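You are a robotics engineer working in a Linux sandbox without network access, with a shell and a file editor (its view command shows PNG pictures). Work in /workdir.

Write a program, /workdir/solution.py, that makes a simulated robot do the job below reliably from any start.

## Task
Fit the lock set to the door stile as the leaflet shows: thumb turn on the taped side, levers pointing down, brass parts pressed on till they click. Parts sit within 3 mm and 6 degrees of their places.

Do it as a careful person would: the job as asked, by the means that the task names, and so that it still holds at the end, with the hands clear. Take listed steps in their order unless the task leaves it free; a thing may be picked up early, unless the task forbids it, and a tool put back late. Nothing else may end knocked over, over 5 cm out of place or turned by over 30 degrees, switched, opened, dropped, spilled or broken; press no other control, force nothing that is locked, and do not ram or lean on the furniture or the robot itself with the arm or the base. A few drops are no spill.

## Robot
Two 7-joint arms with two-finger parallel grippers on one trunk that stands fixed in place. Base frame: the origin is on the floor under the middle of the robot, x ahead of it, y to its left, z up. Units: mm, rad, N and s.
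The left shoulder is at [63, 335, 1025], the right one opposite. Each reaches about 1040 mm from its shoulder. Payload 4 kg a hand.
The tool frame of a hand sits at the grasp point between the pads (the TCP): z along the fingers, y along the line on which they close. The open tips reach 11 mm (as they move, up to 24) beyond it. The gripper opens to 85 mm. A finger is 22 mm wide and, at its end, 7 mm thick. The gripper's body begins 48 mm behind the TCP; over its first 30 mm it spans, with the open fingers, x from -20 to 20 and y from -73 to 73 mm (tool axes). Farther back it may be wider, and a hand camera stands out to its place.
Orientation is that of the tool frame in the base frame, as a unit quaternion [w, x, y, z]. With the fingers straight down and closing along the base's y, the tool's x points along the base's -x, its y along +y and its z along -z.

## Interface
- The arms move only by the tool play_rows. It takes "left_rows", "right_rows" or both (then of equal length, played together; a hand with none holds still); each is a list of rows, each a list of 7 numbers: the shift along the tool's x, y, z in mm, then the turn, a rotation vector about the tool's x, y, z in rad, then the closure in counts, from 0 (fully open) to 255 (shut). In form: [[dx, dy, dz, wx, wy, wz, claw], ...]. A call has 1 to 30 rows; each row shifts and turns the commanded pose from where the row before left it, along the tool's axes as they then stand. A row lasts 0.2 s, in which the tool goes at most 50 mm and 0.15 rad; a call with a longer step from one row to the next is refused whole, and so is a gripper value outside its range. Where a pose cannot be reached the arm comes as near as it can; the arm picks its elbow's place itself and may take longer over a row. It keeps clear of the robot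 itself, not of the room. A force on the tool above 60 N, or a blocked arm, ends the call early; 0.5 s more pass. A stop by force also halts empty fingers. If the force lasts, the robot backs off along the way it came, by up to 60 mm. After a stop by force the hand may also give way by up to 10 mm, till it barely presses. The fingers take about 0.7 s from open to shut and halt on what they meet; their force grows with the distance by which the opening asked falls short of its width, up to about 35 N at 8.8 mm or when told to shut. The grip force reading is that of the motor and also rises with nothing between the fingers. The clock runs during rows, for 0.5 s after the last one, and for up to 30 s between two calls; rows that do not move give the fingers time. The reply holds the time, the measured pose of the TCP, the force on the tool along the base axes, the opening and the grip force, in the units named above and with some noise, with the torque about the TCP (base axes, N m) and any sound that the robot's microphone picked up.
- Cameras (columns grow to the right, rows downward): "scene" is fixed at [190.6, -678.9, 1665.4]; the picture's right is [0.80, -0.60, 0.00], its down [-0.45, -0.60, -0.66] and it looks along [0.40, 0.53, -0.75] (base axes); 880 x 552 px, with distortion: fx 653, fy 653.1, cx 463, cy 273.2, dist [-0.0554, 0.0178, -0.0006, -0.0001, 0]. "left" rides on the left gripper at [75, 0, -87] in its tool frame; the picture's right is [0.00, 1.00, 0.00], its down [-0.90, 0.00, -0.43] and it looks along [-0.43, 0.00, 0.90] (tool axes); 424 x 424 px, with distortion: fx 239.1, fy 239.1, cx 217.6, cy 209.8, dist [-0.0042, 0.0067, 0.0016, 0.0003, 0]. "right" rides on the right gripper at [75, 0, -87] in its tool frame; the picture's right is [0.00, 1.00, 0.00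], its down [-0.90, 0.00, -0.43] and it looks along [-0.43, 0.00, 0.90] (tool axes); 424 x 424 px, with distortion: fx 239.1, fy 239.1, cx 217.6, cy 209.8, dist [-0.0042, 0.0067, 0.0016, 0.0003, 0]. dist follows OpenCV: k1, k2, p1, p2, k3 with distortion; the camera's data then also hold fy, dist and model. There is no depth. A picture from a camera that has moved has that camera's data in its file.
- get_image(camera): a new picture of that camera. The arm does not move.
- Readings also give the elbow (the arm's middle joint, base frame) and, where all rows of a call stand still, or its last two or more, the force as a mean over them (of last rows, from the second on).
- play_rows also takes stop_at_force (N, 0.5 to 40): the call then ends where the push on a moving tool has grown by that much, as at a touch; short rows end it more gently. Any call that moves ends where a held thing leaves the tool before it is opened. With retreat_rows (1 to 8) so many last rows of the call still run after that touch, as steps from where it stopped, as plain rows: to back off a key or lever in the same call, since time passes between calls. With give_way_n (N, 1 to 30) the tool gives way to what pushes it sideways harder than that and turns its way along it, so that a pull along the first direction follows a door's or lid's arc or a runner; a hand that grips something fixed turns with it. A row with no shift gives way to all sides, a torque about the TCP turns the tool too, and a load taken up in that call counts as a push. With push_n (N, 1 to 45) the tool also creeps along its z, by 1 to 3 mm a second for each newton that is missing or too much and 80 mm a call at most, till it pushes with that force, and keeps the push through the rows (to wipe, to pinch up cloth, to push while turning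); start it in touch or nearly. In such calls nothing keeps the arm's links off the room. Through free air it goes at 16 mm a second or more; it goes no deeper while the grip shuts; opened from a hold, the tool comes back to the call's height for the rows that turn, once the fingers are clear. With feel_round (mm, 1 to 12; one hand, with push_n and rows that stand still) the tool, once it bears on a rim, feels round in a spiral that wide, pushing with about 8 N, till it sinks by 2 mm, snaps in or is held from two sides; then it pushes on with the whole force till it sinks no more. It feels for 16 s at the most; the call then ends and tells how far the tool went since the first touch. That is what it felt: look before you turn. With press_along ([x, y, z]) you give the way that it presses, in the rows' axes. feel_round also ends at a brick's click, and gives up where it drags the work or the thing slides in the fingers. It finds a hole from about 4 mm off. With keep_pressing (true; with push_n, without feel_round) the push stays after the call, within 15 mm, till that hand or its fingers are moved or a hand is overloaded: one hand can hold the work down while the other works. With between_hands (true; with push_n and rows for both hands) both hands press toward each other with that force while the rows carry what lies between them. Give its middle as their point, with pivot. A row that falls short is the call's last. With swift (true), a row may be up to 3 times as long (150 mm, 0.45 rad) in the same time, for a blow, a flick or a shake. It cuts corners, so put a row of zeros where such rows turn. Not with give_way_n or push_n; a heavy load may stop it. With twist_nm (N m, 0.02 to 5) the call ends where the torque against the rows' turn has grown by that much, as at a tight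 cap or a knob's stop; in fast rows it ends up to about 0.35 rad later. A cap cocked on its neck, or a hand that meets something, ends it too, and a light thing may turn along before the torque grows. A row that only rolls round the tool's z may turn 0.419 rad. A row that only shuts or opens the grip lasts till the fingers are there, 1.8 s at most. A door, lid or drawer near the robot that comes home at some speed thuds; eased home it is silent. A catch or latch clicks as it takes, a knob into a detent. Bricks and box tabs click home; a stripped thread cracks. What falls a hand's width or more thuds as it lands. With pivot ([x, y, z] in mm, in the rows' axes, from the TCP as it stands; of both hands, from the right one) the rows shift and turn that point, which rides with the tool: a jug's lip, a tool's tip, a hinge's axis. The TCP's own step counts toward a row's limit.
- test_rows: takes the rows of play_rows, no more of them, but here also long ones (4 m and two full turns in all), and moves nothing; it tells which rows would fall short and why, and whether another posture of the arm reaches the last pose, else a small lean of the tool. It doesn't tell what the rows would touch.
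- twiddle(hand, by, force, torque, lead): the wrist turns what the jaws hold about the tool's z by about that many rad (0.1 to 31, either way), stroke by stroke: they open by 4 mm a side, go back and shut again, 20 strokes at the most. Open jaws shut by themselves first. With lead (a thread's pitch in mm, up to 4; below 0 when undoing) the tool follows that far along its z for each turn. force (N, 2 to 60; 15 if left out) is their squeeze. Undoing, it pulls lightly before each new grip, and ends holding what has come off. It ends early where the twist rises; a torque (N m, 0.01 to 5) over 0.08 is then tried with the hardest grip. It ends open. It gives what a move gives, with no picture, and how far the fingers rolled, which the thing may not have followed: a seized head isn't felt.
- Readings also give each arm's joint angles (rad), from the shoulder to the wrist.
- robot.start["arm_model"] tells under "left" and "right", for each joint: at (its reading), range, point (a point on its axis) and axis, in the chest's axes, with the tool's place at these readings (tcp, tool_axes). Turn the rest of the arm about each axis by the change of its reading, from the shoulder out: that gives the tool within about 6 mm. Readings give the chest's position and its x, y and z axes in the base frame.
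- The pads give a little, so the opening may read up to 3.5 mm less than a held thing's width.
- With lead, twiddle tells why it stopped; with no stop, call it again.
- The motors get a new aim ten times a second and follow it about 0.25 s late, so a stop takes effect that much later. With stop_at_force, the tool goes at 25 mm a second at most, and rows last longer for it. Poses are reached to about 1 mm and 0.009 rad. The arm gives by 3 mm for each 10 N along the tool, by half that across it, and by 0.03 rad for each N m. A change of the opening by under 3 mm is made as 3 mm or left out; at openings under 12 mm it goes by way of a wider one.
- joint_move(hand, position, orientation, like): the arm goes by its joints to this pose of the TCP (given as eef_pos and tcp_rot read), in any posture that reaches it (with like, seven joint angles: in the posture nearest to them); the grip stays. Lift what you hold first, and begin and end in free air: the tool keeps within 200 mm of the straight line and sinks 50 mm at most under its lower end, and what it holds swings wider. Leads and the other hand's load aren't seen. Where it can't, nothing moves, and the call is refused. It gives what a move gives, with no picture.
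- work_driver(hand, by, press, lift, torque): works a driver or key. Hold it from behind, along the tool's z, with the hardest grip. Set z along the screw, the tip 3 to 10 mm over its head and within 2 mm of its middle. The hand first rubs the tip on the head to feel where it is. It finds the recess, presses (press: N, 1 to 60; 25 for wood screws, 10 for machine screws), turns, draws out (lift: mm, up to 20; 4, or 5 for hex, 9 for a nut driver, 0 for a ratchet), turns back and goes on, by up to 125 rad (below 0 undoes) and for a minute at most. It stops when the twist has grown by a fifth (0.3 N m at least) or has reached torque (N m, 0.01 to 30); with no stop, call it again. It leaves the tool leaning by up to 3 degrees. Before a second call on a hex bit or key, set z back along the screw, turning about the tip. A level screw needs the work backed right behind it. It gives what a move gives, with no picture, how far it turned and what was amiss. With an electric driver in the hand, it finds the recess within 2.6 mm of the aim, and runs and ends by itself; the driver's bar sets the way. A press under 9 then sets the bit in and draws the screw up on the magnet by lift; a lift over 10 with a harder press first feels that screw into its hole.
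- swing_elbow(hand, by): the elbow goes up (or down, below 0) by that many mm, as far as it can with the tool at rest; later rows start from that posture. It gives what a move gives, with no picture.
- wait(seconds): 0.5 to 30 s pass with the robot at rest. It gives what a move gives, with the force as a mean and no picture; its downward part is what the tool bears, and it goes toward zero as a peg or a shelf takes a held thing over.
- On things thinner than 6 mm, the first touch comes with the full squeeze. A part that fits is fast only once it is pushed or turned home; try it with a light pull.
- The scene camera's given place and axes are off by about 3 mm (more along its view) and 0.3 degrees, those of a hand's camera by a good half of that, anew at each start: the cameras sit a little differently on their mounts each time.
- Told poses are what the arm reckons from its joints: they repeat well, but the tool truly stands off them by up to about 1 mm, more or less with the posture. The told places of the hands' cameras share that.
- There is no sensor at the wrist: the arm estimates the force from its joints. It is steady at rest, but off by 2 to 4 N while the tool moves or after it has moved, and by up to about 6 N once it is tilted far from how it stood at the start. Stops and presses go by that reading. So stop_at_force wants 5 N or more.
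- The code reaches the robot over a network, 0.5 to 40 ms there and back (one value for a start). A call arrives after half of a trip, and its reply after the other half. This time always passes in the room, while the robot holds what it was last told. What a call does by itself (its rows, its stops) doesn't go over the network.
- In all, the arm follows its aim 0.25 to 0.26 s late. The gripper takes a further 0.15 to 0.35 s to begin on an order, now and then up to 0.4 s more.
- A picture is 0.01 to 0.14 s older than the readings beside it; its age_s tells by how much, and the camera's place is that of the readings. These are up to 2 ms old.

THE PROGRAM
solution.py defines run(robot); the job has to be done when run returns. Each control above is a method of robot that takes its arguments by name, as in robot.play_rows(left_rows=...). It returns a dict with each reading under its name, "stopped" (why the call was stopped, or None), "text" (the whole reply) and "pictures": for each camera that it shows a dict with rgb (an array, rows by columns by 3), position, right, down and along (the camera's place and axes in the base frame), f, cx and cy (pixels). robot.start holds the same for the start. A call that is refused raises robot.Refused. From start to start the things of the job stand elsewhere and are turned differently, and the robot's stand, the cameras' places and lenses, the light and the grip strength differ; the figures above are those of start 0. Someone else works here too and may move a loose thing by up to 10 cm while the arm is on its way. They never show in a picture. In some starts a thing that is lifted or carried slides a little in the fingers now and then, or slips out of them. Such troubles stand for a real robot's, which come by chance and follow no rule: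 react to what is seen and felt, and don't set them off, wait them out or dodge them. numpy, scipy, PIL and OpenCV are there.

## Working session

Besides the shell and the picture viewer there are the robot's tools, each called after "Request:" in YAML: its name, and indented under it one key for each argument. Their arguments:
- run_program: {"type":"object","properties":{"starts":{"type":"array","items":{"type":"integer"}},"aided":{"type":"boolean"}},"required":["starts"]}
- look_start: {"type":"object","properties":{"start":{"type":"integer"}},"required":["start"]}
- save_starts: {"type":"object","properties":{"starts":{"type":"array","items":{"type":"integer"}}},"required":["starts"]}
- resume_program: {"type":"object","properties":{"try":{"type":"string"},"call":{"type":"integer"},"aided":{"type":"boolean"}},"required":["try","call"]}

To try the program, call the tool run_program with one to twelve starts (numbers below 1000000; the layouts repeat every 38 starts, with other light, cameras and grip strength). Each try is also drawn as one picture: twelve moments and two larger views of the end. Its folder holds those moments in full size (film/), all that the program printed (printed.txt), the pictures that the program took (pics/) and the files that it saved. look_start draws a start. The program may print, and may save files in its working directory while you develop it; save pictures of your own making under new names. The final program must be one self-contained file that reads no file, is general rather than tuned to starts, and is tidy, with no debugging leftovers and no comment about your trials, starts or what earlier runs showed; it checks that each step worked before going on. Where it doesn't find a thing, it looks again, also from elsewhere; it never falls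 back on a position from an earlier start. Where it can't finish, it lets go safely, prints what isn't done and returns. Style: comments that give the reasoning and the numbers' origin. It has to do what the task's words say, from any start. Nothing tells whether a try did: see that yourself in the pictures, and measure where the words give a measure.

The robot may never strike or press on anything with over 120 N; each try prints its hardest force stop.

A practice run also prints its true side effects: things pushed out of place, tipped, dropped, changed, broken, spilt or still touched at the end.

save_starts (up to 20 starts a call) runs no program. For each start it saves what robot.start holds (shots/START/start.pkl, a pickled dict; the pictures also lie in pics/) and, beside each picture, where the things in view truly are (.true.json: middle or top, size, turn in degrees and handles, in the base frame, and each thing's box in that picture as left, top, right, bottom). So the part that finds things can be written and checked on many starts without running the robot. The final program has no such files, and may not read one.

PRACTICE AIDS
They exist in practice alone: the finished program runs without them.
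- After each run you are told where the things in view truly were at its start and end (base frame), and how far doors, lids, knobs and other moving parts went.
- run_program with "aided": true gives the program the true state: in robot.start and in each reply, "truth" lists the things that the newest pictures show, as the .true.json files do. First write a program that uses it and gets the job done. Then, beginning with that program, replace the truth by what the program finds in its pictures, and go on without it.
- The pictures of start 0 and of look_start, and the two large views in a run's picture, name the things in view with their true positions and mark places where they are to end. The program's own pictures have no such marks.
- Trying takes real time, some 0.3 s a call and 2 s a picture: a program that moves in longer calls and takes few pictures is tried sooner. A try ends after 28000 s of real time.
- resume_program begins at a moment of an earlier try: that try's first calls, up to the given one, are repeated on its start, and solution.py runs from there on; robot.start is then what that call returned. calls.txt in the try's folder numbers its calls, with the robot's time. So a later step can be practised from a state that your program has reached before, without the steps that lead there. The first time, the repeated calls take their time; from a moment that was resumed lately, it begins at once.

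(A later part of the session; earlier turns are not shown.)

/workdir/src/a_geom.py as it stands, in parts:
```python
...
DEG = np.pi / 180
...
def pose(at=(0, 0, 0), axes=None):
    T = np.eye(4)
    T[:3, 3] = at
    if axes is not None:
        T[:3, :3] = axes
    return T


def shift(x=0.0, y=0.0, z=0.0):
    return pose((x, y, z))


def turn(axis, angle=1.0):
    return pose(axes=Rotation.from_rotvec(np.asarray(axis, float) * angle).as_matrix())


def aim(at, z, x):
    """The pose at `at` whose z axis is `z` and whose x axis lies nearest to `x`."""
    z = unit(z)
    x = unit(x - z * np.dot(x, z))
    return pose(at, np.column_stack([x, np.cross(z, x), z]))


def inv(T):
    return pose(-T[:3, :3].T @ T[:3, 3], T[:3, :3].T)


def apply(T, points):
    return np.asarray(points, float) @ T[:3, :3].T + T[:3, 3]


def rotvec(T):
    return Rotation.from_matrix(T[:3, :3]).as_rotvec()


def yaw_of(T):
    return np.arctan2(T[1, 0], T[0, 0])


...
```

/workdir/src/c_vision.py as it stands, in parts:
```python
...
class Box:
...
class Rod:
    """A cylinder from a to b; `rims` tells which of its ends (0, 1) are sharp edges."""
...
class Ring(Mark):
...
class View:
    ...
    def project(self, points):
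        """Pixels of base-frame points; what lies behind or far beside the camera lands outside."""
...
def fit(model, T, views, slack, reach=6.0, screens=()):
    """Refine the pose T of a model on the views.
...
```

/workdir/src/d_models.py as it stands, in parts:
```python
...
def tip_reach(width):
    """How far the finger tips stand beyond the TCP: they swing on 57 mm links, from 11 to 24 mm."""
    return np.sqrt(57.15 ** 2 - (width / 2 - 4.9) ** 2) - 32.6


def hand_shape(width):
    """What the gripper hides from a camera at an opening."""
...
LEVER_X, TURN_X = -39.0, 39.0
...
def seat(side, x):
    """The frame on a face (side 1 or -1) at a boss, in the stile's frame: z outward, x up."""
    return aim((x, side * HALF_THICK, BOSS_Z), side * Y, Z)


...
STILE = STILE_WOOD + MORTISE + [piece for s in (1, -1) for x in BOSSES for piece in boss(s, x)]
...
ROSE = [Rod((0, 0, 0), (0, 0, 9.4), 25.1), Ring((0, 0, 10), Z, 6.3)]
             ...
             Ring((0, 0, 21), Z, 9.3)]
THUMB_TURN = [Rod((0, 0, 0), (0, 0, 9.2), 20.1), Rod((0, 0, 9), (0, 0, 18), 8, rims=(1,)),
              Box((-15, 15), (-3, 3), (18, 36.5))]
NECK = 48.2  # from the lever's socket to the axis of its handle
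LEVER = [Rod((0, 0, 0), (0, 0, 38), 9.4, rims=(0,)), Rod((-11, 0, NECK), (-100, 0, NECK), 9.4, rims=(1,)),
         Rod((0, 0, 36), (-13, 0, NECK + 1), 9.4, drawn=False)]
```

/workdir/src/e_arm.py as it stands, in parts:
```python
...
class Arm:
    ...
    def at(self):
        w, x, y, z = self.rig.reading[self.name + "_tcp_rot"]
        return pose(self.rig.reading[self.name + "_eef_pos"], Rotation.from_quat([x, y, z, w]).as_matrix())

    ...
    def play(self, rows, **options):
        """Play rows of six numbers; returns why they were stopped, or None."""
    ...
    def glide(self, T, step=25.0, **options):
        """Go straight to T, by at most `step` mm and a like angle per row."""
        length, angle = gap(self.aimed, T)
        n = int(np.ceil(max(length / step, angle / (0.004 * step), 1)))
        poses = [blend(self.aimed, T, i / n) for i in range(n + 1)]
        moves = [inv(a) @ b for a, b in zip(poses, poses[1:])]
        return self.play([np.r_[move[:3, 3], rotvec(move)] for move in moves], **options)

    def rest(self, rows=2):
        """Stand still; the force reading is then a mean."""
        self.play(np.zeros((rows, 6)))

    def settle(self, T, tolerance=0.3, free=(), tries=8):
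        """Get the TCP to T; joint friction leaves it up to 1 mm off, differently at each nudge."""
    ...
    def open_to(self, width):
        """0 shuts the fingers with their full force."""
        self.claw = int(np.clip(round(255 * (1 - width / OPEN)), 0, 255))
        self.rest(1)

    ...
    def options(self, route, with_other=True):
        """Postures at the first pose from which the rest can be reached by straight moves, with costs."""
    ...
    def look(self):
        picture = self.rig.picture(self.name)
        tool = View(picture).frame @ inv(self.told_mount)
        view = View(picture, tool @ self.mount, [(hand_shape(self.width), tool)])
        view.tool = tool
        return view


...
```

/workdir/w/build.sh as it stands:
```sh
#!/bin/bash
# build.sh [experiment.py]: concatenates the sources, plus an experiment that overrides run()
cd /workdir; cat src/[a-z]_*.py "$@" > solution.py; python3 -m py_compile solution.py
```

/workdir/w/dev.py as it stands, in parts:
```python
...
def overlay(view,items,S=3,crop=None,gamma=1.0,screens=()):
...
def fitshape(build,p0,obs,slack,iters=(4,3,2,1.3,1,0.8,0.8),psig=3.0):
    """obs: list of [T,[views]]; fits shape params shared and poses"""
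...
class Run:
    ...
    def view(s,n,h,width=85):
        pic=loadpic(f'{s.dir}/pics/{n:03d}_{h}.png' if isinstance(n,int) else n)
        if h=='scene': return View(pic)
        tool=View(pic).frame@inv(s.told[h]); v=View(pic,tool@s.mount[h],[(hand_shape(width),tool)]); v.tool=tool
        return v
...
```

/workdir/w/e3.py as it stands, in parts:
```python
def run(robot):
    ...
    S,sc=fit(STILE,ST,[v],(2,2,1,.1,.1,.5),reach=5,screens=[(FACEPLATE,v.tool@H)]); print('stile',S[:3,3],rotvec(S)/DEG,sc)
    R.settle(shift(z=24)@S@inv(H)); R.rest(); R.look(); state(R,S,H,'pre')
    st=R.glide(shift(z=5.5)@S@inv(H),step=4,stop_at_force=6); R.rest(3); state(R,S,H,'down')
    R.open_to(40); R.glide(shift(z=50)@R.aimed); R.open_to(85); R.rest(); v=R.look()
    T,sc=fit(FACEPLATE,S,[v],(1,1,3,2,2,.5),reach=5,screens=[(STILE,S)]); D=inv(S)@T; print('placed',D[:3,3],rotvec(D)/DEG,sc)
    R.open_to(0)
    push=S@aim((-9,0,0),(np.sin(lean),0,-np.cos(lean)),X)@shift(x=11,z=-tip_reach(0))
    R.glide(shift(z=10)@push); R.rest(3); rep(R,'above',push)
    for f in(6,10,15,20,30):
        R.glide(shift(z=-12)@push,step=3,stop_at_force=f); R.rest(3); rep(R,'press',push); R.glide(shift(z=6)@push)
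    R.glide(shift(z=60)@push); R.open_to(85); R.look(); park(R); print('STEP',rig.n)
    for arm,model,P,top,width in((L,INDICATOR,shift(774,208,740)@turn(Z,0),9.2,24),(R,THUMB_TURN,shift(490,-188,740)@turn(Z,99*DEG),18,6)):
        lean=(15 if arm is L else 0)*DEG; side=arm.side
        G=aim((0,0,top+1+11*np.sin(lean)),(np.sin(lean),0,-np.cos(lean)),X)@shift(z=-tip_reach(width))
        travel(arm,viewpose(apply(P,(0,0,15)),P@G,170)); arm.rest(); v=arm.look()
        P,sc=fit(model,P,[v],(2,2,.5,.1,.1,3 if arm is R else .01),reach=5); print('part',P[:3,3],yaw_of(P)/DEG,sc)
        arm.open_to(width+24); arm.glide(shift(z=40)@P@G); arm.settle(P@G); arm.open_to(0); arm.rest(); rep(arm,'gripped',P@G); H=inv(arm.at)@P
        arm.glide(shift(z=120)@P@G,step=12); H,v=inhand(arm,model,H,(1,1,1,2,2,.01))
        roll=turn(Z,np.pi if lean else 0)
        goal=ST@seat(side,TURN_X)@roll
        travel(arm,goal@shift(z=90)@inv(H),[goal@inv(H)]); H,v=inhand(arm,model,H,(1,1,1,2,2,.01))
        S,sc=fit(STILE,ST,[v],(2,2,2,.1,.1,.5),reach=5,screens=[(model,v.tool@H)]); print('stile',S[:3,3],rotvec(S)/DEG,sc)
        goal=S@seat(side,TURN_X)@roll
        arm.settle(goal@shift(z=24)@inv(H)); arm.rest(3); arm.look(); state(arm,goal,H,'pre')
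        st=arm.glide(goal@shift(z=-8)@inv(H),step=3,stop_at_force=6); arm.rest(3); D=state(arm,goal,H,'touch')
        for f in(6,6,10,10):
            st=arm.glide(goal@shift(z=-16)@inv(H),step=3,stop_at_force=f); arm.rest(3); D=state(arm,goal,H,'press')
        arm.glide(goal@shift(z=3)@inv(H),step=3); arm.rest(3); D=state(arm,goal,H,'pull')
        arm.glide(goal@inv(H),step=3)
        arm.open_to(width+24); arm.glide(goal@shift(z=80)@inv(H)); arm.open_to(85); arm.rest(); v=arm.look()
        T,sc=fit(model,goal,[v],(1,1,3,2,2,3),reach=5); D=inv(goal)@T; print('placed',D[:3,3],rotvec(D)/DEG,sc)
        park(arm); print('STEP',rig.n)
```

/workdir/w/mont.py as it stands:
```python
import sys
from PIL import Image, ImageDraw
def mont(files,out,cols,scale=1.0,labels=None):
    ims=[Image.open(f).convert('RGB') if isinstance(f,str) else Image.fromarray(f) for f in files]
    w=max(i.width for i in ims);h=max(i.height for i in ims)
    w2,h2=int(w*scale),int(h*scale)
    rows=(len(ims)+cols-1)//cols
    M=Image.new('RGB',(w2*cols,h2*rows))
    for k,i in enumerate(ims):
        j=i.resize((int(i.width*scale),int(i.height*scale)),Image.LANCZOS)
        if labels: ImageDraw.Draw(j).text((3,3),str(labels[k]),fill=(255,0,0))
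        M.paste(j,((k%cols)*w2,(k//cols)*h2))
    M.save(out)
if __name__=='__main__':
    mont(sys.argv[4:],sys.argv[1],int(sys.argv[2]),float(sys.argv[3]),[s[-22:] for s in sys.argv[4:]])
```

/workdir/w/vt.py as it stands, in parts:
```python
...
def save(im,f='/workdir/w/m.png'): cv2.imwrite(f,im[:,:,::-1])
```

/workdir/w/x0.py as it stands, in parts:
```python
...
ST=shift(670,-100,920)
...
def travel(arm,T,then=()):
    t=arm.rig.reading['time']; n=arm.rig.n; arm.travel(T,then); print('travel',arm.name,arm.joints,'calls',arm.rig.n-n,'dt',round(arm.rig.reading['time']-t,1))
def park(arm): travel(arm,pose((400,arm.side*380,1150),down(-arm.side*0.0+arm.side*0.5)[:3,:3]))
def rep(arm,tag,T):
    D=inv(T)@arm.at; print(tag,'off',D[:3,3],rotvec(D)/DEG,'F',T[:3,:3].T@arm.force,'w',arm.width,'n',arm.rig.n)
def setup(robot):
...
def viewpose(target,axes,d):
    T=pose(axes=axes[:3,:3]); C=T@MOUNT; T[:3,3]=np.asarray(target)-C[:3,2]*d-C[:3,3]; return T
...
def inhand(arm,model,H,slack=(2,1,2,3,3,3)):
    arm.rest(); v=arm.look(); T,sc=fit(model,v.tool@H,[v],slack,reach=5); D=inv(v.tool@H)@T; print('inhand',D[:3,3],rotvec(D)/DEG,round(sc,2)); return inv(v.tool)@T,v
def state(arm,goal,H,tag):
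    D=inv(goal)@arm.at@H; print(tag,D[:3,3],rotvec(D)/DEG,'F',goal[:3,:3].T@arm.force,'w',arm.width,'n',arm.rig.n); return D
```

Request:
resume_program:
  try: "011_start0"
  call: 102

```text
start 0: the program ran to its end; ended at 352 s after 161 calls; force stops 0; side effects: none; picture: runs/012_start0/film.png
truly, at the start (base frame, mm): mortise lock middle [538.0, 296.0, 799.0], turned -54.0 degrees; long spindle middle [635.0, -457.0, 764.0], turned -99.0 degrees; short spindle middle [576.0, -448.0, 763.0], turned -99.0 degrees; lock faceplate middle [694.0, -467.0, 761.0], turned -9.0 degrees; lever rose middle [681.0, -224.0, 745.0], turned -168.0 degrees; lever rose middle [693.0, -304.0, 745.0], turned -77.0 degrees; red indicator middle [774.0, 208.0, 750.0], turned -22.0 degrees; thumb turn middle [490.0, -188.0, 758.0], turned 99.0 degrees; door lever middle [712.0, 39.0, 749.0], turned 145.0 degrees; door lever middle [542.0, -317.0, 749.0], turned 162.0 degrees
truly, at the end (base frame, mm): mortise lock middle [670.0, -100.0, 887.0], turned -90.0 degrees; long spindle middle [631.0, -99.0, 863.0], turned -90.0 degrees; short spindle middle [576.0, -448.0, 763.0], turned -99.0 degrees; lock faceplate middle [670.0, -100.0, 920.0], turned -90.0 degrees; lever rose middle [681.0, -225.0, 745.0], turned -168.0 degrees; lever rose middle [693.0, -304.0, 745.0], turned -77.0 degrees; red indicator middle [709.0, -66.0, 863.0], turned 0.0 degrees; thumb turn middle [723.0, -189.0, 753.0], turned -14.0 degrees; door lever middle [712.0, 39.0, 749.0], turned 145.0 degrees; door lever middle [542.0, -317.0, 749.0], turned 162.0 degrees; lock holder middle [538.0, 297.0, 760.0], turned -54.0 degrees
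861735415545632
pre [ 0.12  0.67 23.82] [ 0.08 -0.22 -0.06] F [ 2.4  -4.8  -0.71] w 24.7 n 97
  # 98 play_rows ['stopped in row 9 (left hand): force']
touch [-0.17 -0.19  4.22] [ 0.08 -0.22 -0.06] F [ 1.6  -5.7  -0.11] w 24.7 n 99
  # 100 play_rows ['stopped in row 4 (left hand): force']
press [ 0.04 -0.06  0.89] [-0.28  0.08 -0.41] F [ 2.5  -5.6   0.29] w 24.7 n 101
  # 102 play_rows ['stopped in row 3 (left hand): force']
press [ 0.08 -0.17  0.79] [-0.    0.02 -0.31] F [ 1.1  -5.1   0.99] w 24.7 n 103
  # 104 play_rows ['stopped in row 4 (left hand): force']
press [ 0.11 -0.07  0.3 ] [-0.23 -0.02  0.07] F [ 2.8  -5.1   2.29] w 24.7 n 105
  # 106 play_rows ['stopped in row 5 (left hand): force']
press [ 0.42 -0.55  0.22] [-0.07 -0.2   0.15] F [ 1.1  -5.    1.79] w 24.7 n 107
pull [0.28 0.16 2.09] [-0.13  0.02 -0.21] F [ 1.7  -5.9   0.39] w 24.7 n 109
placed [ 1.01 -0.72  1.4 ] [-1.11 -0.69  0.01] 0.6283461085052798
travel left [-1.16  0.26 -1.32  1.42  0.25  1.65  2.51] calls 1 dt 10.4
STEP 116
travel right [-0.37  1.04 -1.25  1.77  1.08  1.19  0.51] calls 1 dt 6.5
part [ 491.3  -187.18  740.54] 101.17517337807341 0.47238845258092316
gripped off [ 0.07 -0.   -1.34] [ 0.11  0.34 -0.02] F [ 1.02 -1.02 -3.8 ] w 7.9 n 124
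inhand [-0.01  0.35 -0.69] [-1.32 -0.31 -0.  ] 0.52
travel right [-0.5   1.78 -1.33  0.4  -0.11  1.7   1.86] calls 2 dt 5.6
inhand [-0.33  0.3  -0.65] [ 0.42 -0.7  -0.  ] 0.53
stile [671.42 -99.58 919.73] [ 0.06  0.09 -0.06] 0.6738274644765908
pre [ 0.23 -0.25 23.67] [ 0.19 -0.27 -0.26] F [-1.51  1.5  -5.6 ] w 7.9 n 142
  # 143 play_rows ['stopped in row 9 (right hand): force']
touch [0.6  0.66 5.67] [ 0.31 -0.38 -0.26] F [ 1.59  2.61 -5.2 ] w 7.9 n 144
  # 145 play_rows ['stopped in row 3 (right hand): force']
press [1.02 0.28 4.76] [ 0.08 -0.15 -0.26] F [ 1.68  6.51 -4.6 ] w 7.9 n 146
  # 147 play_rows ['stopped in row 4 (right hand): force']
press [ 0.96 -0.17  5.06] [ 0.02 -0.21 -0.32] F [ 2.49  5.31 -5.  ] w 7.9 n 148
  # 149 play_rows ['stopped in row 4 (right hand): force']
press [1.1  0.28 4.46] [-0.03 -0.27  0.2 ] F [ 1.39  5.11 -4.1 ] w 7.9 n 150
  # 151 play_rows ['stopped in row 5 (right hand): force']
press [0.89 0.48 4.66] [-0.04 -0.38  0.08] F [ 2.49  5.01 -5.5 ] w 7.9 n 152
pull [0.47 0.43 4.97] [ 0.02  0.02 -0.09] F [ 4.78  7.71 -3.  ] w 7.9 n 154
  # 156 play_rows ['heard: thud']
placed [-0.25 -1.85 -0.35] [-1.05  1.57  0.75] 0.255012543895293
travel right [-1.17  0.27 -1.35  1.42  0.26  1.66  2.5 ] calls 1 dt 4.6
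STEP 161
```

```bash
cd /workdir; head -42 runs/012_start0/printed.txt | cut -c1-170; tail -2 runs/011_start0/calls.txt; ls runs/012_start0/pics | grep png | tr '\n' ' '
cat > w/pm.py <<'EOF'
import sys,glob,os
from PIL import Image
import numpy as np
run=glob.glob(f'/workdir/runs/{sys.argv[1]}*')[0]; size=int(sys.argv[2]); cols=int(sys.argv[3])
fs=[f for f in sorted(glob.glob(run+'/pics/*.png')) if not os.path.basename(f).startswith('000')]
sel=[fs[int(i)] for i in sys.argv[4:]] if len(sys.argv)>4 else fs
ims=[np.array(Image.open(f).convert('RGB').resize((size,size),Image.LANCZOS)) for f in sel]
while len(ims)%cols: ims.append(ims[0]*0)
Image.fromarray(np.vstack([np.hstack(ims[i:i+cols]) for i in range(0,len(ims),cols)])).save('/workdir/w/m.png'); print([os.path.basename(f) for f in sel])
EOF
python3 w/pm.py 012 340 4 1 3 4 5 8 9 10 15
```

```text
travel right [-0.59  1.1  -0.74  0.86  0.4   1.33  1.47] calls 1 dt 2.8
plate [ 695.11 -467.16  763.36] 80.86890243692504 0.8378062440023404
gripped off [-0.27 -0.1  -0.39] [0.11 0.08 0.29] F [ 1.81  0.13 -0.03] w 24.0 n 16
inhand [ 0.34  0.25 -0.64] [-0.03 -0.34  0.02] 0.68
travel right [ 0.2   0.72 -0.47  1.01  0.46  1.25 -0.63] calls 1 dt 6.9
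inhand [0.46 0.3  0.45] [-0.02 -0.52  0.39] 0.48
stile [ 670.29 -101.09  920.67] [-0.02  0.01 -0.07] 0.6292140771442678
pre [-0.47  0.23 23.97] [ 0.03  0.07 -0.27] F [-1.3  1.9 -1.2] w 23.5 n 33
down [0.18 0.68 4.67] [ 0.13 -0.04 -0.14] F [ 2.1  2.6 -1.5] w 23.5 n 35
placed [-0.2  -0.86  0.25] [0.01 0.19 0.  ] 0.5743724333645535
above off [  2.16  -0.27 -10.06] [-0.24 -0.17  0.25] F [ 0.62 -1.6   0.79] w 0.0 n 43
  # 44 play_rows ['stopped in row 7 (right hand): force']
press off [ 0.   -0.48 -0.08] [-0.24 -0.17  0.25] F [ 0.56 -1.3  -0.16] w 0.0 n 45
  # 47 play_rows ['stopped in row 7 (right hand): force']
press off [-0.1  -0.68 -0.1 ] [-0.05  0.19 -0.31] F [ 1.95 -0.6  -1.86] w 0.0 n 48
  # 50 play_rows ['stopped in row 7 (right hand): force']
press off [-0.31 -0.08 -0.06] [-0.45 -0.28  0.1 ] F [ 0.7  -1.1  -1.47] w 0.0 n 51
press off [0.48 0.02 0.46] [-0.16  0.19 -0.32] F [  0.6   -0.19 -14.23] w 0.0 n 54
press off [-0.1   0.42  0.31] [-0.28  0.07 -0.34] F [ -0.44   0.91 -17.3 ] w 0.0 n 57
travel right [-1.18  0.26 -1.34  1.43  0.26  1.65  2.5 ] calls 1 dt 9.8
STEP 62
travel left [ 0.53  1.07  0.82  1.1  -0.81  0.99  0.26] calls 2 dt 8.0
part [773.07 208.97 739.94] -1.1468443185631835e-06 0.7349355779308313
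gripped off [0.15 0.28 0.02] [-0.25 -0.27  0.2 ] F [0.71 1.3  2.78] w 24.7 n 79
inhand [ 0.05 -0.52 -1.21] [-0.39  1.15  0.  ] 0.63
travel left [ 0.1   1.28  0.32  0.97 -1.59  1.58 -0.9 ] calls 2 dt 5.2
inhand [0.18 1.12 0.46] [ 2.75 -0.24 -0.  ] 0.66
stile [669.32 -99.42 920.44] [-0.05  0.02  0.09] 0.5861735415545632
pre [ 0.12  0.67 23.82] [ 0.08 -0.22 -0.06] F [ 2.4  -4.8  -0.71] w 24.7 n 97
  # 98 play_rows ['stopped in row 9 (left hand): force']
touch [-0.17 -0.19  4.22] [ 0.08 -0.22 -0.06] F [ 1.6  -5.7  -0.11] w 24.7 n 99
  # 100 play_rows ['stopped in row 4 (left hand): force']
press [ 0.04 -0.06  0.89] [-0.28  0.08 -0.41] F [ 2.5  -5.6   0.29] w 24.7 n 101
  # 102 play_rows ['stopped in row 3 (left hand): force']
press [ 0.08 -0.17  0.79] [-0.    0.02 -0.31] F [ 1.1  -5.1   0.99] w 24.7 n 103
  # 104 play_rows ['stopped in row 4 (left hand): force']
press [ 0.11 -0.07  0.3 ] [-0.23 -0.02  0.07] F [ 2.8  -5.1   2.29] w 24.7 n 105
  # 106 play_rows ['stopped in row 5 (left hand): force']
press [ 0.42 -0.55  0.22] [-0.07 -0.2   0.15] F [ 1.1  -5.    1.79] w 24.7 n 107
pull [0.28 0.16 2.09] [-0.13  0.02 -0.21] F [ 1.7  -5.9   0.39] w 24.7 n 109
placed [ 1.01 -0.72  1.4 ] [-1.11 -0.69  0.01] 0.6283461085052798
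travel left [-1.16  0.26 -1.32  1.42  0.25  1.65  2.51] calls 1 dt 10.4
148 190.9 s get_image
149 194.8 s joint_move
125_right.png 128_right.png 146_right.png 150_right.png 162_right.png 169_right.png 193_right.png 199_left.png 217_left.png 221_left.png 233_left.png 252_left.png 257_right.png 266_right.png 270_right.png 282_right.png 301_right.png ['128_right.png', '150_right.png', '162_right.png', '169_right.png', '217_left.png', '221_left.png', '233_left.png', '282_right.png']
```

View /workdir/w/m.png

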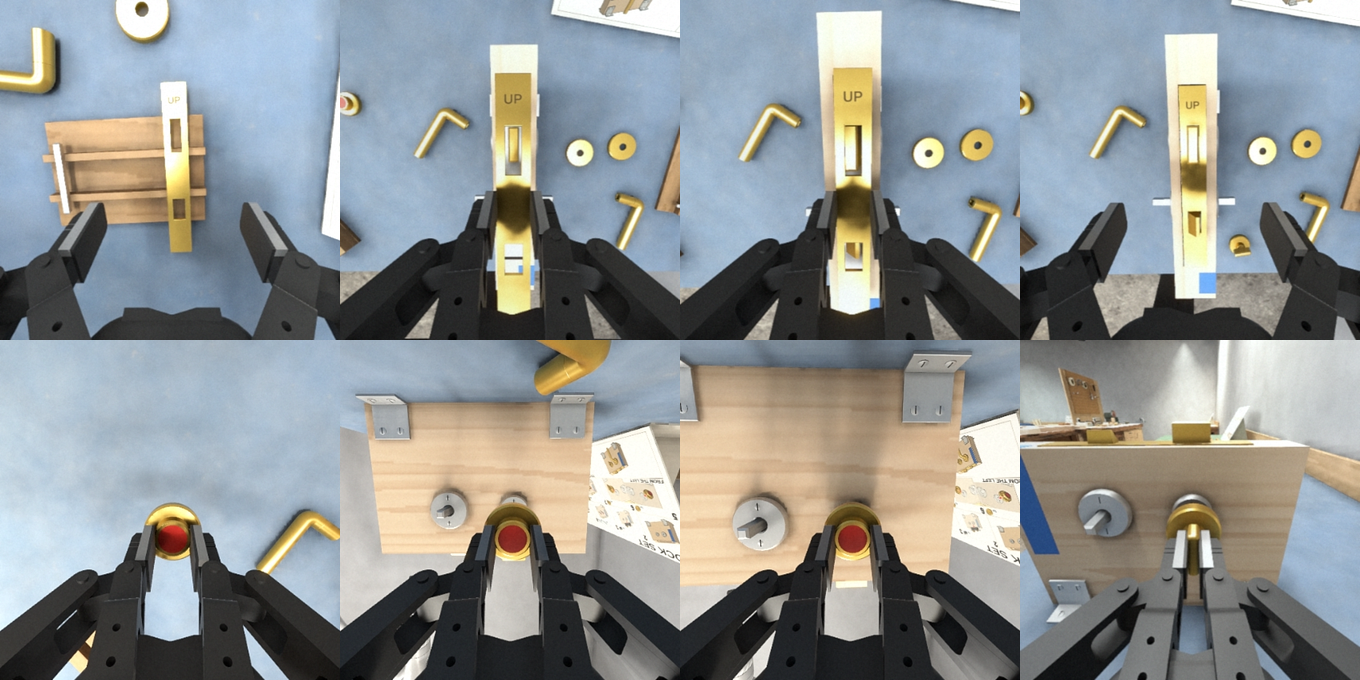

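```bash
cd /workdir; python3 - <<'EOF'
s=open('w/e3.py').read()
s=s.replace("""    for f in(6,10,15,20,30):
        R.glide(shift(z=-12)@push,step=3,stop_at_force=f); R.rest(3); rep(R,'press',push); R.glide(shift(z=6)@push)
""","""    R.glide(push); 
    for f in(20,25,30,35,40):
        R.play(np.zeros((5,6)),push_n=f,press_along=(push[:3,:3].T@-Z).tolist()); rep(R,'press %d'%f,push)
""")
s=s.replace("""        for f in(6,6,10,10):
            st=arm.glide(goal@shift(z=-16)@inv(H),step=3,stop_at_force=f); arm.rest(3); D=state(arm,goal,H,'press')
        arm.glide(goal@shift(z=3)@inv(H),step=3); arm.rest(3); D=state(arm,goal,H,'pull')
""","""        if D[2,3]>3:
            arm.play(np.zeros((3,6)),push_n=8,feel_round=3,press_along=(-H[:3,2]).tolist()); D=state(arm,goal,H,'felt')
        for f in(10,15,20,25,30,35):
            arm.play(np.zeros((5,6)),push_n=f,press_along=(-H[:3,2]).tolist()); D=state(arm,goal,H,'press %d'%f)
        arm.glide(goal@shift(z=3)@inv(H),step=3); arm.rest(3); D=state(arm,goal,H,'pull')
""")
open('w/e3.py','w').write(s)
EOF
w/build.sh w/x0.py w/e3.py
```

```text
(no output)
```

Request:
resume_program:
  try: "011_start0"
  call: 149

```text
start 0: the program ran to its end; ended at 408 s after 155 calls; force stops 0; side effects: none; picture: runs/013_start0/film.png
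truly, at the start (base frame, mm): mortise lock middle [538.0, 296.0, 799.0], turned -54.0 degrees; long spindle middle [635.0, -457.0, 764.0], turned -99.0 degrees; short spindle middle [576.0, -448.0, 763.0], turned -99.0 degrees; lock faceplate middle [694.0, -467.0, 761.0], turned -9.0 degrees; lever rose middle [681.0, -224.0, 745.0], turned -168.0 degrees; lever rose middle [693.0, -304.0, 745.0], turned -77.0 degrees; red indicator middle [774.0, 208.0, 750.0], turned -22.0 degrees; thumb turn middle [490.0, -188.0, 758.0], turned 99.0 degrees; door lever middle [712.0, 39.0, 749.0], turned 145.0 degrees; door lever middle [542.0, -317.0, 749.0], turned 162.0 degrees
truly, at the end (base frame, mm): mortise lock middle [670.0, -100.0, 887.0], turned -90.0 degrees; long spindle middle [631.0, -99.0, 863.0], turned -90.0 degrees; lock faceplate middle [670.0, -100.0, 919.0], turned -90.0 degrees; lever rose middle [681.0, -224.0, 745.0], turned -168.0 degrees; lever rose middle [693.0, -304.0, 745.0], turned -77.0 degrees; red indicator middle [709.0, -57.0, 861.0], turned -4.0 degrees; thumb turn middle [480.0, -191.0, 758.0], turned 98.0 degrees; door lever middle [712.0, 39.0, 749.0], turned 145.0 degrees; door lever middle [542.0, -317.0, 749.0], turned 162.0 degrees; lock holder middle [538.0, 297.0, 760.0], turned -54.0 degrees
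9.61 920.62] [-0.04  0.02  0.04] 0.5592567615655554
pre [-0.3   0.4  23.49] [-0.22 -0.17  0.13] F [ 3.  -3.9 -0.3] w 24.7 n 87
  # 88 play_rows ['stopped in row 11 (left hand): force']
touch [0.31 0.11 0.52] [ 0.05 -0.46  0.23] F [ 2.5 -5.1 -0.1] w 24.7 n 89
press 10 [ 0.66 -0.51 -0.55] [ 0.15 -0.68  0.37] F [ 1.09  0.39 10.7 ] w 24.7 n 90
press 15 [ 0.73 -0.55 -0.74] [ 0.36 -0.79  0.51] F [ 0.09  2.89 15.7 ] w 24.7 n 91
  # 92 play_rows ['heard: snap']
press 20 [ 0.7  -0.22 -1.85] [ 0.43 -0.74  0.46] F [-0.31  5.58 20.1 ] w 24.7 n 92
press 25 [ 0.7  -0.37 -1.94] [ 0.2  -0.75  0.43] F [-1.62  8.08 26.01] w 24.7 n 93
press 30 [ 0.7  -0.29 -1.95] [ 0.3  -0.74  0.56] F [-2.62 11.38 30.41] w 24.7 n 94
press 35 [ 0.67 -0.38 -1.93] [ 0.28 -0.85  0.68] F [-3.42 13.87 35.21] w 24.7 n 95
pull [ 0.34 -0.57 -2.08] [-0.29  0.41 -0.24] F [-1.92  7.48 26.9 ] w 24.7 n 97
placed [ 0.58 -0.8   0.68] [-1.76  0.28 -0.  ] 0.6396335079411585
travel left [-1.16  0.26 -1.32  1.42  0.25  1.65  2.51] calls 1 dt 10.5
STEP 104
travel right [-0.36  1.04 -1.24  1.78  1.08  1.19  0.51] calls 1 dt 6.4
part [ 490.93 -187.89  740.4 ] 97.95421914994307 0.48933515782968734
gripped off [ 0.75  0.3  -1.98] [0.02 0.   0.25] F [ 1.41 -0.   -3.8 ] w 7.9 n 120
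  # 121 play_rows ['stopped in row 5 (right hand): the held thing left the tool']
inhand [ 0.51  0.62 -0.25] [-2.25  0.6  -0.  ] 0.12
travel right [-0.47  1.8  -1.4   0.34 -0.05  1.74  1.84] calls 2 dt 5.6
inhand [-0.08  0.09  0.12] [ 0.29  0.6  -0.  ] 0.12
stile [671.27 -99.43 919.81] [ 0.05  0.1  -0.05] 0.6279293583267072
pre [-0.56 -0.57 23.41] [-0.04  0.05 -0.07] F [ 0.19  2.51 -5.9 ] w 0.0 n 138
touch [-0.89 -0.84 -8.19] [-0.04  0.05 -0.07] F [ 2.29  2.41 -4.9 ] w 0.0 n 140
press 10 [-0.85 -1.47 -8.7 ] [-0.33 -0.   -0.01] F [ 2.4   7.69 10.8 ] w 0.0 n 141
  # 142 play_rows ['heard: pop']
press 15 [ -0.92  -1.94 -13.91] [-0.56  0.34 -0.12] F [ 1.69 10.89 14.41] w 0.0 n 142
press 20 [ -0.92  -1.84 -14.01] [-0.56  0.34 -0.12] F [ 1.5  12.08 20.01] w 0.0 n 143
press 25 [ -0.91  -2.04 -14.02] [-0.67  0.46 -0.12] F [ 1.7  14.58 24.81] w 0.0 n 144
press 30 [ -0.96  -1.99 -14.02] [-0.61  0.52 -0.18] F [ 1.9  17.18 29.71] w 0.0 n 145
press 35 [ -0.96  -2.08 -14.02] [-0.73  0.52 -0.18] F [ 2.2  19.67 34.82] w 0.0 n 146
pull [ -0.55  -1.32 -13.77] [ 0.36 -0.   -0.01] F [ 1.1   6.99 11.51] w 0.0 n 148
placed [-0.03 -1.35 -0.96] [-0.31 -0.22 -0.94] 0.22984591856048162
travel right [-1.18  0.27 -1.35  1.43  0.26  1.65  2.49] calls 1 dt 4.7
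STEP 155
```

```bash
cd /workdir; grep -v travel runs/013_start0/printed.txt | head -36| cut -c1-150
```

```text
plate [ 692.99 -464.54  763.24] 78.28208240595883 0.8617153075794575
gripped off [ 0.81 -0.03  0.19] [ 0.04  0.29 -0.17] F [ 1.48 -0.01  0.4 ] w 24.0 n 16
inhand [ 0.25  0.06 -0.39] [ 0.1  -0.15 -0.02] 0.7
inhand [-0.05 -0.01  0.46] [-0.01  0.31 -0.02] 0.62
stile [ 670.32 -101.37  920.76] [-0.01  0.02 -0.02] 0.6263613965640419
pre [ 0.54 -0.23 23.95] [ 0.11 -0.1  -0.2 ] F [ 0.3  1.2 -1.3] w 24.0 n 33
down [-0.43  0.02  5.55] [ 0.22  0.13 -0.18] F [-0.1  4.1  0.1] w 24.0 n 35
placed [ 0.85 -0.6   1.61] [ 0.08  0.42 -0.07] 0.5615519227612524
above off [ 2.64 -0.06 -9.32] [ 0.35 -0.16  0.03] F [-0.92 -1.   -0.04] w 0.0 n 43
  # 45 play_rows ['heard: snap']
press 20 off [-0.52  0.44  1.33] [ 0.03  0.31 -0.13] F [ -1.14   3.2  -18.94] w 0.0 n 45
press 25 off [-0.64  0.44  1.4 ] [0.13 0.54 0.  ] F [ -0.37   4.11 -26.08] w 0.0 n 46
press 30 off [-0.64  0.44  1.4 ] [0.13 0.65 0.  ] F [ -0.53   4.71 -31.3 ] w 0.0 n 47
press 35 off [-0.76  0.44  1.47] [0.13 0.77 0.  ] F [ -0.59   5.41 -36.49] w 0.0 n 48
press 40 off [-0.76  0.44  1.47] [0.24 0.9  0.02] F [ -0.87   6.41 -41.64] w 0.0 n 49
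STEP 53
part [772.97 209.02 739.91] -1.1934519174304018e-06 0.7258730444817387
gripped off [ 0.06 -0.08 -0.04] [0.12 0.2  0.02] F [0.62 2.8  0.37] w 24.7 n 69
inhand [ 0.15  0.06 -1.25] [-0.18  1.06  0.  ] 0.64
inhand [0.44 1.16 0.22] [ 2.94 -1.11  0.  ] 0.64
stile [669.37 -99.61 920.62] [-0.04  0.02  0.04] 0.5592567615655554
pre [-0.3   0.4  23.49] [-0.22 -0.17  0.13] F [ 3.  -3.9 -0.3] w 24.7 n 87
  # 88 play_rows ['stopped in row 11 (left hand): force']
touch [0.31 0.11 0.52] [ 0.05 -0.46  0.23] F [ 2.5 -5.1 -0.1] w 24.7 n 89
press 10 [ 0.66 -0.51 -0.55] [ 0.15 -0.68  0.37] F [ 1.09  0.39 10.7 ] w 24.7 n 90
press 15 [ 0.73 -0.55 -0.74] [ 0.36 -0.79  0.51] F [ 0.09  2.89 15.7 ] w 24.7 n 91
  # 92 play_rows ['heard: snap']
press 20 [ 0.7  -0.22 -1.85] [ 0.43 -0.74  0.46] F [-0.31  5.58 20.1 ] w 24.7 n 92
press 25 [ 0.7  -0.37 -1.94] [ 0.2  -0.75  0.43] F [-1.62  8.08 26.01] w 24.7 n 93
press 30 [ 0.7  -0.29 -1.95] [ 0.3  -0.74  0.56] F [-2.62 11.38 30.41] w 24.7 n 94
press 35 [ 0.67 -0.38 -1.93] [ 0.28 -0.85  0.68] F [-3.42 13.87 35.21] w 24.7 n 95
pull [ 0.34 -0.57 -2.08] [-0.29  0.41 -0.24] F [-1.92  7.48 26.9 ] w 24.7 n 97
placed [ 0.58 -0.8   0.68] [-1.76  0.28 -0.  ] 0.6396335079411585
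STEP 104
part [ 490.93 -187.89  740.4 ] 97.95421914994307 0.48933515782968734
gripped off [ 0.75  0.3  -1.98] [0.02 0.   0.25] F [ 1.41 -0.   -3.8 ] w 7.9 n 120
```

```bash
cd /workdir/w; ls ../runs/013_start0/pics | grep png | tr '\n' ' '; cat > t.py <<'EOF'
from dev import *
r=Run('012'); q=Run('013')
V=[r.view(266,'right'),r.view(270,'right',8),r.view(282,'right',8)]
def crop(v,c,h=45):
    u=v.project(np.array(c)).astype(int); return cv2.resize(v.rgb[u[1]-h:u[1]+h,u[0]-h:u[0]+h],(400,400),interpolation=cv2.INTER_CUBIC).clip(0,255).astype(np.uint8)
r11=Run('011')
ims=[crop(V[0],(490,-188,758)),crop(V[1],apply(V[1].tool,(0,0,25)),55),crop(r11.view(88,'right',8),(490,-188,758),25)]
save(np.hstack(ims))
EOF
python3 t.py
```

```text
183_right.png 201_right.png 205_right.png 216_right.png 224_right.png 237_right.png 243_left.png 259_left.png 264_left.png 275_left.png 292_left.png 297_right.png 314_right.png 318_right.png 330_right.png 347_right.png 
```

View /workdir/w/m.png

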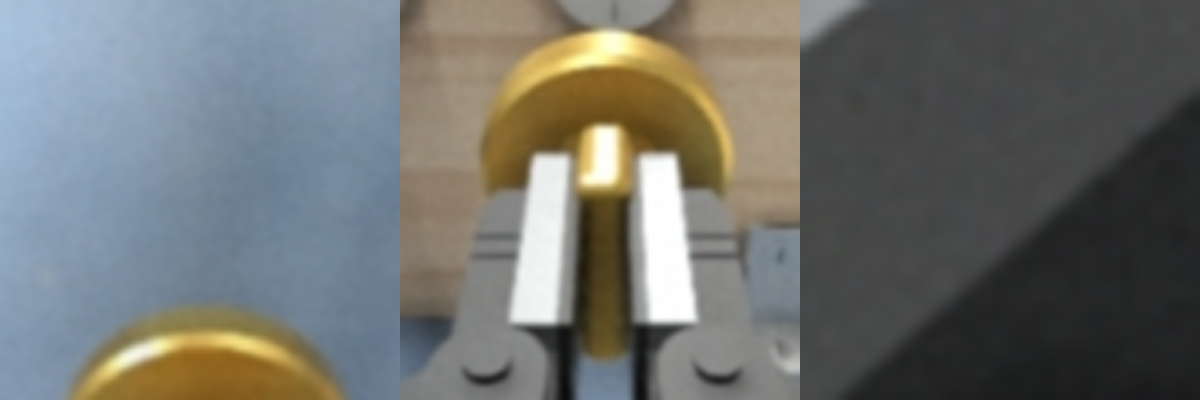

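```bash
cd /workdir/w; cat > t.py <<'EOF'
from dev import *
r=Run('012'); q=Run('013')
V=[r.view(257,'right'),q.view(297,'right')]; A=[r.view(270,'right',8)]
def build(p):
    R0,h0,rn,hn,bx,by,bz=p
    return [Rod((0,0,0),(0,0,h0),R0),Rod((0,0,h0-.2),(0,0,hn),rn,rims=(1,)),Box((-bx,bx),(-by,by),(hn,bz))]
T=shift(490.9,-187.8,740.2)@turn(Z,99*DEG)
G=aim((0,0,19),-Z,X)@shift(z=-tip_reach(6)-1.3)
obs=[[T,V],[A[0].tool@inv(G),A]]
p,s=fitshape(build,[20,9.2,8,18,15,4,36.5],obs,(2,2,1,1,1,2),iters=(3,2,1.3,1,.8,.8),psig=1.5); print(p,s,obs[0][0][:3,3],yaw_of(obs[0][0])/DEG)
ims=[cv2.resize(overlay(v,[(build(p),o)],S=6,crop=6),(400,400)) for v,o in((V[0],obs[0][0]),(A[0],obs[1][0]))]
ims.append(cv2.resize(overlay(V[0],[([Ring((0,0,0),Z,20)],obs[0][0])],S=6,crop=10),(400,400)))
save(np.hstack(ims))
EOF
python3 t.py
```

```text
[20.45  8.98  7.34 19.6  14.69  3.74 35.61] [0.16 0.58 0.18 0.71 0.28 0.09 0.67] [ 491.28 -187.56  741.32] 99.4874630696752
```

View /workdir/w/m.png

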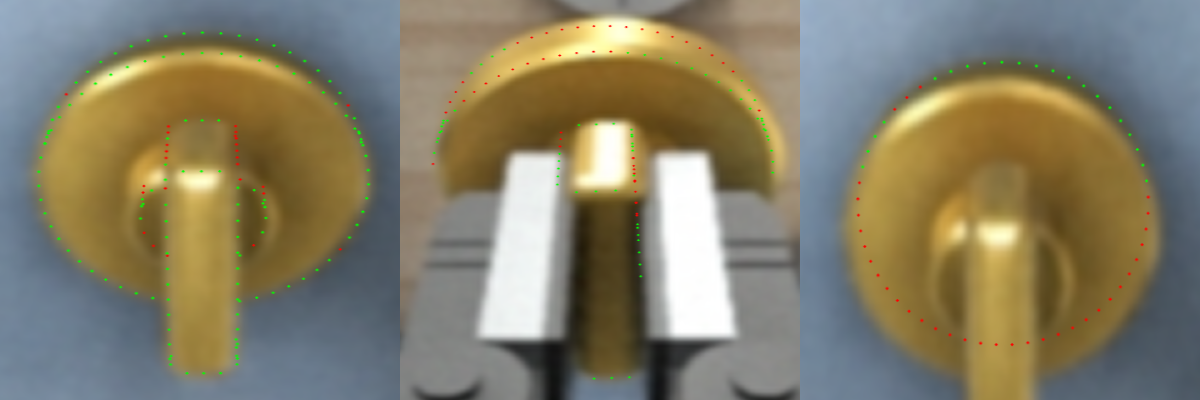

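```bash
cd /workdir; python3 - <<'EOF'
s=open('src/d_models.py').read()
s=s.replace("""Rod((0, 0, 9), (0, 0, 18), 8, rims=(1,)),
              Box((-15, 15), (-3, 3), (18, 36.5))]""","""Rod((0, 0, 9), (0, 0, 19.6), 8.8, rims=(1,)),
              Box((-14.7, 14.7), (-3.8, 3.8), (19.6, 36.3))]""")
open('src/d_models.py','w').write(s)
EOF
cat > w/e4.py <<'EOF'
def mount(arm,model,H,x,z0,clear,width,off=(0,0)):
    rig=arm.rig; side=arm.side
    goal=ST@seat(side,x)@shift(z=z0)
    travel(arm,goal@shift(z=90)@inv(H),[goal@inv(H)]); H2,v=inhand(arm,model,H,(1,.1,1,.1,2,.01))
    S,sc=fit(STILE,ST,[v],(2,2,2,.1,.1,.5),reach=5,screens=[(model,v.tool@H)]); print('stile',S[:3,3],rotvec(S)/DEG,sc)
    H=H2; goal=S@seat(side,x)@shift(*off,z0)
    arm.settle(goal@shift(z=clear)@inv(H)); arm.rest(3); arm.look(); state(arm,goal,H,'pre')
    st=arm.glide(goal@shift(z=-8)@inv(H),step=3,stop_at_force=6); D=state(arm,goal,H,'touch')
    for k in range(2):
      if D[2,3]>3:
        arm.play(np.zeros((3,6)),push_n=8,feel_round=3,press_along=(-H[:3,2]).tolist()); D=state(arm,goal,H,'felt')
    for f in(10,15,20,25,30,35):
        arm.play(np.zeros((5,6)),push_n=f,press_along=(-H[:3,2]).tolist()); D=state(arm,goal,H,'press %d'%f)
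        if 'snap' in rig.reading['text']: print({k:v for k,v in rig.reading.items() if not k.startswith(('left','right','text','chest'))}); break
    for k in range(4):
        arm.play([np.r_[H[:3,2]*4,0,0,0],np.zeros(6),np.zeros(6)]); D=state(arm,goal,H,'pull')
        if (goal[:3,:3].T@arm.force)[2]<-3: break
    arm.open_to(width+24); arm.glide(goal@shift(z=80)@inv(H)); arm.open_to(85); arm.rest(); v=arm.look()
    T,sc=fit(model,goal,[v],(1,1,3,2,2,3),reach=5); D=inv(goal)@T; print('placed',D[:3,3],rotvec(D)/DEG,sc); print('STEP',rig.n)
def pick(arm,model,P,G,width,slack=(2,2,.5,.1,.1,3)):
    travel(arm,viewpose(apply(P@G,(0,0,20)),P@G,180)); arm.rest(); v=arm.look()
    P,sc=fit(model,P,[v],slack,reach=5); print('part',P[:3,3],yaw_of(P)/DEG,sc)
    arm.open_to(width+24); arm.glide(shift(z=40)@P@G); arm.settle(P@G); arm.open_to(0); arm.rest(); rep(arm,'gripped',P@G); H=inv(arm.at)@P
    arm.glide(shift(z=120)@P@G,step=12); print('F',arm.force); return H
def run(robot):
    rig=setup(robot); L,R=rig.left,rig.right
    H=pick(R,THUMB_TURN,shift(490,-188,740)@turn(Z,99*DEG),aim((0,0,21.5),-Z,X)@shift(z=-tip_reach(8)),8)
    mount(R,THUMB_TURN,H,TURN_X,0,24,8)
    H=pick(R,ROSE,shift(681,-224,740)@turn(Z,90*DEG),aim((0,0,2),-Z,X)@shift(z=-tip_reach(50)),50,(2,2,.5,.1,.1,.01))
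    mount(R,ROSE,H,LEVER_X,0,40,50,off=(1,1))
    park(R)
    # lever on the left: handle toward the robot
    P0=pose((712,39,749.5))@turn(Z,-35*DEG)@aim((0,0,0),Y,X)@shift(45,0,-29)
    lean=15*DEG
    G=aim((-58,7.5-11*np.sin(lean),NECK),(np.sin(lean),np.cos(lean),0),X)@shift(z=-tip_reach(19))
    H=pick(L,LEVER,P0,G,19,(3,.3,3,.1,5,.1)); H,v=inhand(L,LEVER,H,(2,1,.2,.1,.1,3))
    GB=aim((-3,0,22),-Z,X)@shift(z=-tip_reach(19))
    best=[]
    for yaw in range(-60,61,30):
      for pitch in range(-60,61,30):
        for roll in(-45,-20,0,20,45):
            P=shift(520,0,1120)@turn(Z,yaw*DEG)@turn(Y,pitch*DEG)@turn(X,roll*DEG)@aim((0,0,0),(0,-1,1),-X)@shift(30,0,-NECK)
            a,ca=L.options([P@inv(H),P@inv(H)@shift(z=-60)],False); b,cb=R.options([P@GB@shift(z=-70),P@GB],False)
            if len(a) and len(b): best.append((ca.min()+cb.min()+.001*(abs(yaw)+abs(pitch)+abs(roll)),yaw,pitch,roll,P))
    best.sort(key=lambda t:t[0]); print(len(best),[tuple(np.round(b[:4],2).tolist()) for b in best[:8]]); P=best[0][4]
    travel(L,P@inv(H)); travel(R,P@GB@shift(z=-70),[P@GB]); R.rest(); v=R.look()
    P2,sc=fit(LEVER,L.at@H,[v],(2,2,2,2,2,2),reach=5,screens=[(hand_shape(19),L.at)]); D=inv(L.at@H)@P2; print('seen',D[:3,3],rotvec(D)/DEG,sc)
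    R.open_to(45); R.settle(P2@GB); R.look(); R.open_to(0); R.rest(); rep(R,'took',P2@GB); print(L.force); HB=inv(R.at)@P2
    L.open_to(45); L.glide(L.at@shift(z=-60)); L.open_to(85); L.look(); inhand(R,LEVER,HB,(1,.1,1,.1,2,.01)); park(L); print('STEP',rig.n)
    mount(R,LEVER,HB,LEVER_X,10,30,19)
    park(R)
EOF
w/build.sh w/x0.py w/e4.py
```

```text
(no output)
```

Request:
resume_program:
  try: "013_start0"
  call: 253

```text
start 0: the program crashed; ended at 493 s after 116 calls; force stops 0; side effects: ls lever0 is still touched; picture: runs/014_start0/film.png
truly, at the start (base frame, mm): mortise lock middle [538.0, 296.0, 799.0], turned -54.0 degrees; long spindle middle [635.0, -457.0, 764.0], turned -99.0 degrees; short spindle middle [576.0, -448.0, 763.0], turned -99.0 degrees; lock faceplate middle [694.0, -467.0, 761.0], turned -9.0 degrees; lever rose middle [681.0, -224.0, 745.0], turned -168.0 degrees; lever rose middle [693.0, -304.0, 745.0], turned -77.0 degrees; red indicator middle [774.0, 208.0, 750.0], turned -22.0 degrees; thumb turn middle [490.0, -188.0, 758.0], turned 99.0 degrees; door lever middle [712.0, 39.0, 749.0], turned 145.0 degrees; door lever middle [542.0, -317.0, 749.0], turned 162.0 degrees
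truly, at the end (base frame, mm): mortise lock middle [670.0, -100.0, 887.0], turned -90.0 degrees; long spindle middle [631.0, -99.0, 863.0], turned -90.0 degrees; short spindle middle [709.0, -99.0, 863.0], turned -90.0 degrees; lock faceplate middle [670.0, -100.0, 919.0], turned -90.0 degrees; lever rose middle [631.0, -127.0, 863.0], turned -180.0 degrees; lever rose middle [693.0, -304.0, 745.0], turned -77.0 degrees; red indicator middle [696.0, 208.0, 750.0], turned 179.0 degrees; thumb turn middle [709.0, -140.0, 863.0], turned 0.0 degrees; door lever middle [900.0, 59.0, 1011.0], turned 123.0 degrees; door lever middle [542.0, -317.0, 749.0], turned 162.0 degrees
11 play_rows ['stops so far: 1']
F [ 3.  -1.2 -3.9]
  # 112 play_rows ['stops so far: 1']
inhand [ 1.2   1.1  -0.01] [-0.01  0.    0.73] 0.83
38 [(0.02, 0.0, 0.0, -20.0), (0.03, 0.0, -30.0, 0.0), (0.05, 0.0, -30.0, -20.0), (0.05, 0.0, -30.0, 20.0), (0.06, 30.0, -30.0, 0.0), (0.08, 0.0, -30.0, -45.0), (0.08, 30.0, -30.0, -20.0), (0.08, 30.0, -30.0, 20.0)]
  # 114 joint_move ['stops so far: 1']
Traceback (most recent call last):
  File "solution.py", line 617, in swing_to
    stopped = self.rig.order("joint_move", hand=self.name, position=T[:3, 3].tolist(),
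  File "solution.py", line 748, in order
    st=_order(self,control,**a); self.n=getattr(self,'n',0)+1
  File "solution.py", line 737, in order
    self.reading = getattr(self.robot, control)(**arguments)
                   ~~~~~~~~~~~~~~~~~~~~~~~~~~~~^^^^^^^^^^^^^
Refused: it found no way there; nothing moved

The above exception was the direct cause of the following exception:

Traceback (most recent call last):
  File "solution.py", line 827, in run
    travel(L,P@inv(H)); travel(R,P@GB@shift(z=-70),[P@GB]); R.rest(); v=R.look()
    ~~~~~~^^^^^^^^^^^^
  File "solution.py", line 760, in travel
    t=arm.rig.reading['time']; n=arm.rig.n; arm.travel(T,then); print('travel',arm.name,arm.joints,'calls',arm.rig.n-n,'dt',round(arm.rig.reading['time']-t,1))
                                            ~~~~~~~~~~^^^^^^^^
  File "solution.py", line 681, in travel
    return self.swing_to(T, goal)
           ~~~~~~~~~~~~~^^^^^^^^^
  File "solution.py", line 627, in swing_to
    self.swing_to(path[4], (self.joints + joints) / 2, splits - 1)
    ~~~~~~~~~~~~~^^^^^^^^^^^^^^^^^^^^^^^^^^^^^^^^^^^^^^^^^^^^^^^^^
  File "solution.py", line 628, in swing_to
    self.swing_to(T, joints, splits - 1)
    ~~~~~~~~~~~~~^^^^^^^^^^^^^^^^^^^^^^^
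  File "solution.py", line 621, in swing_to
    raise Trouble(f"the {self.name} arm can't go there: {refusal}") from refusal
<run_path>.Trouble: the left arm can't go there: it found no way there; nothing moved
```

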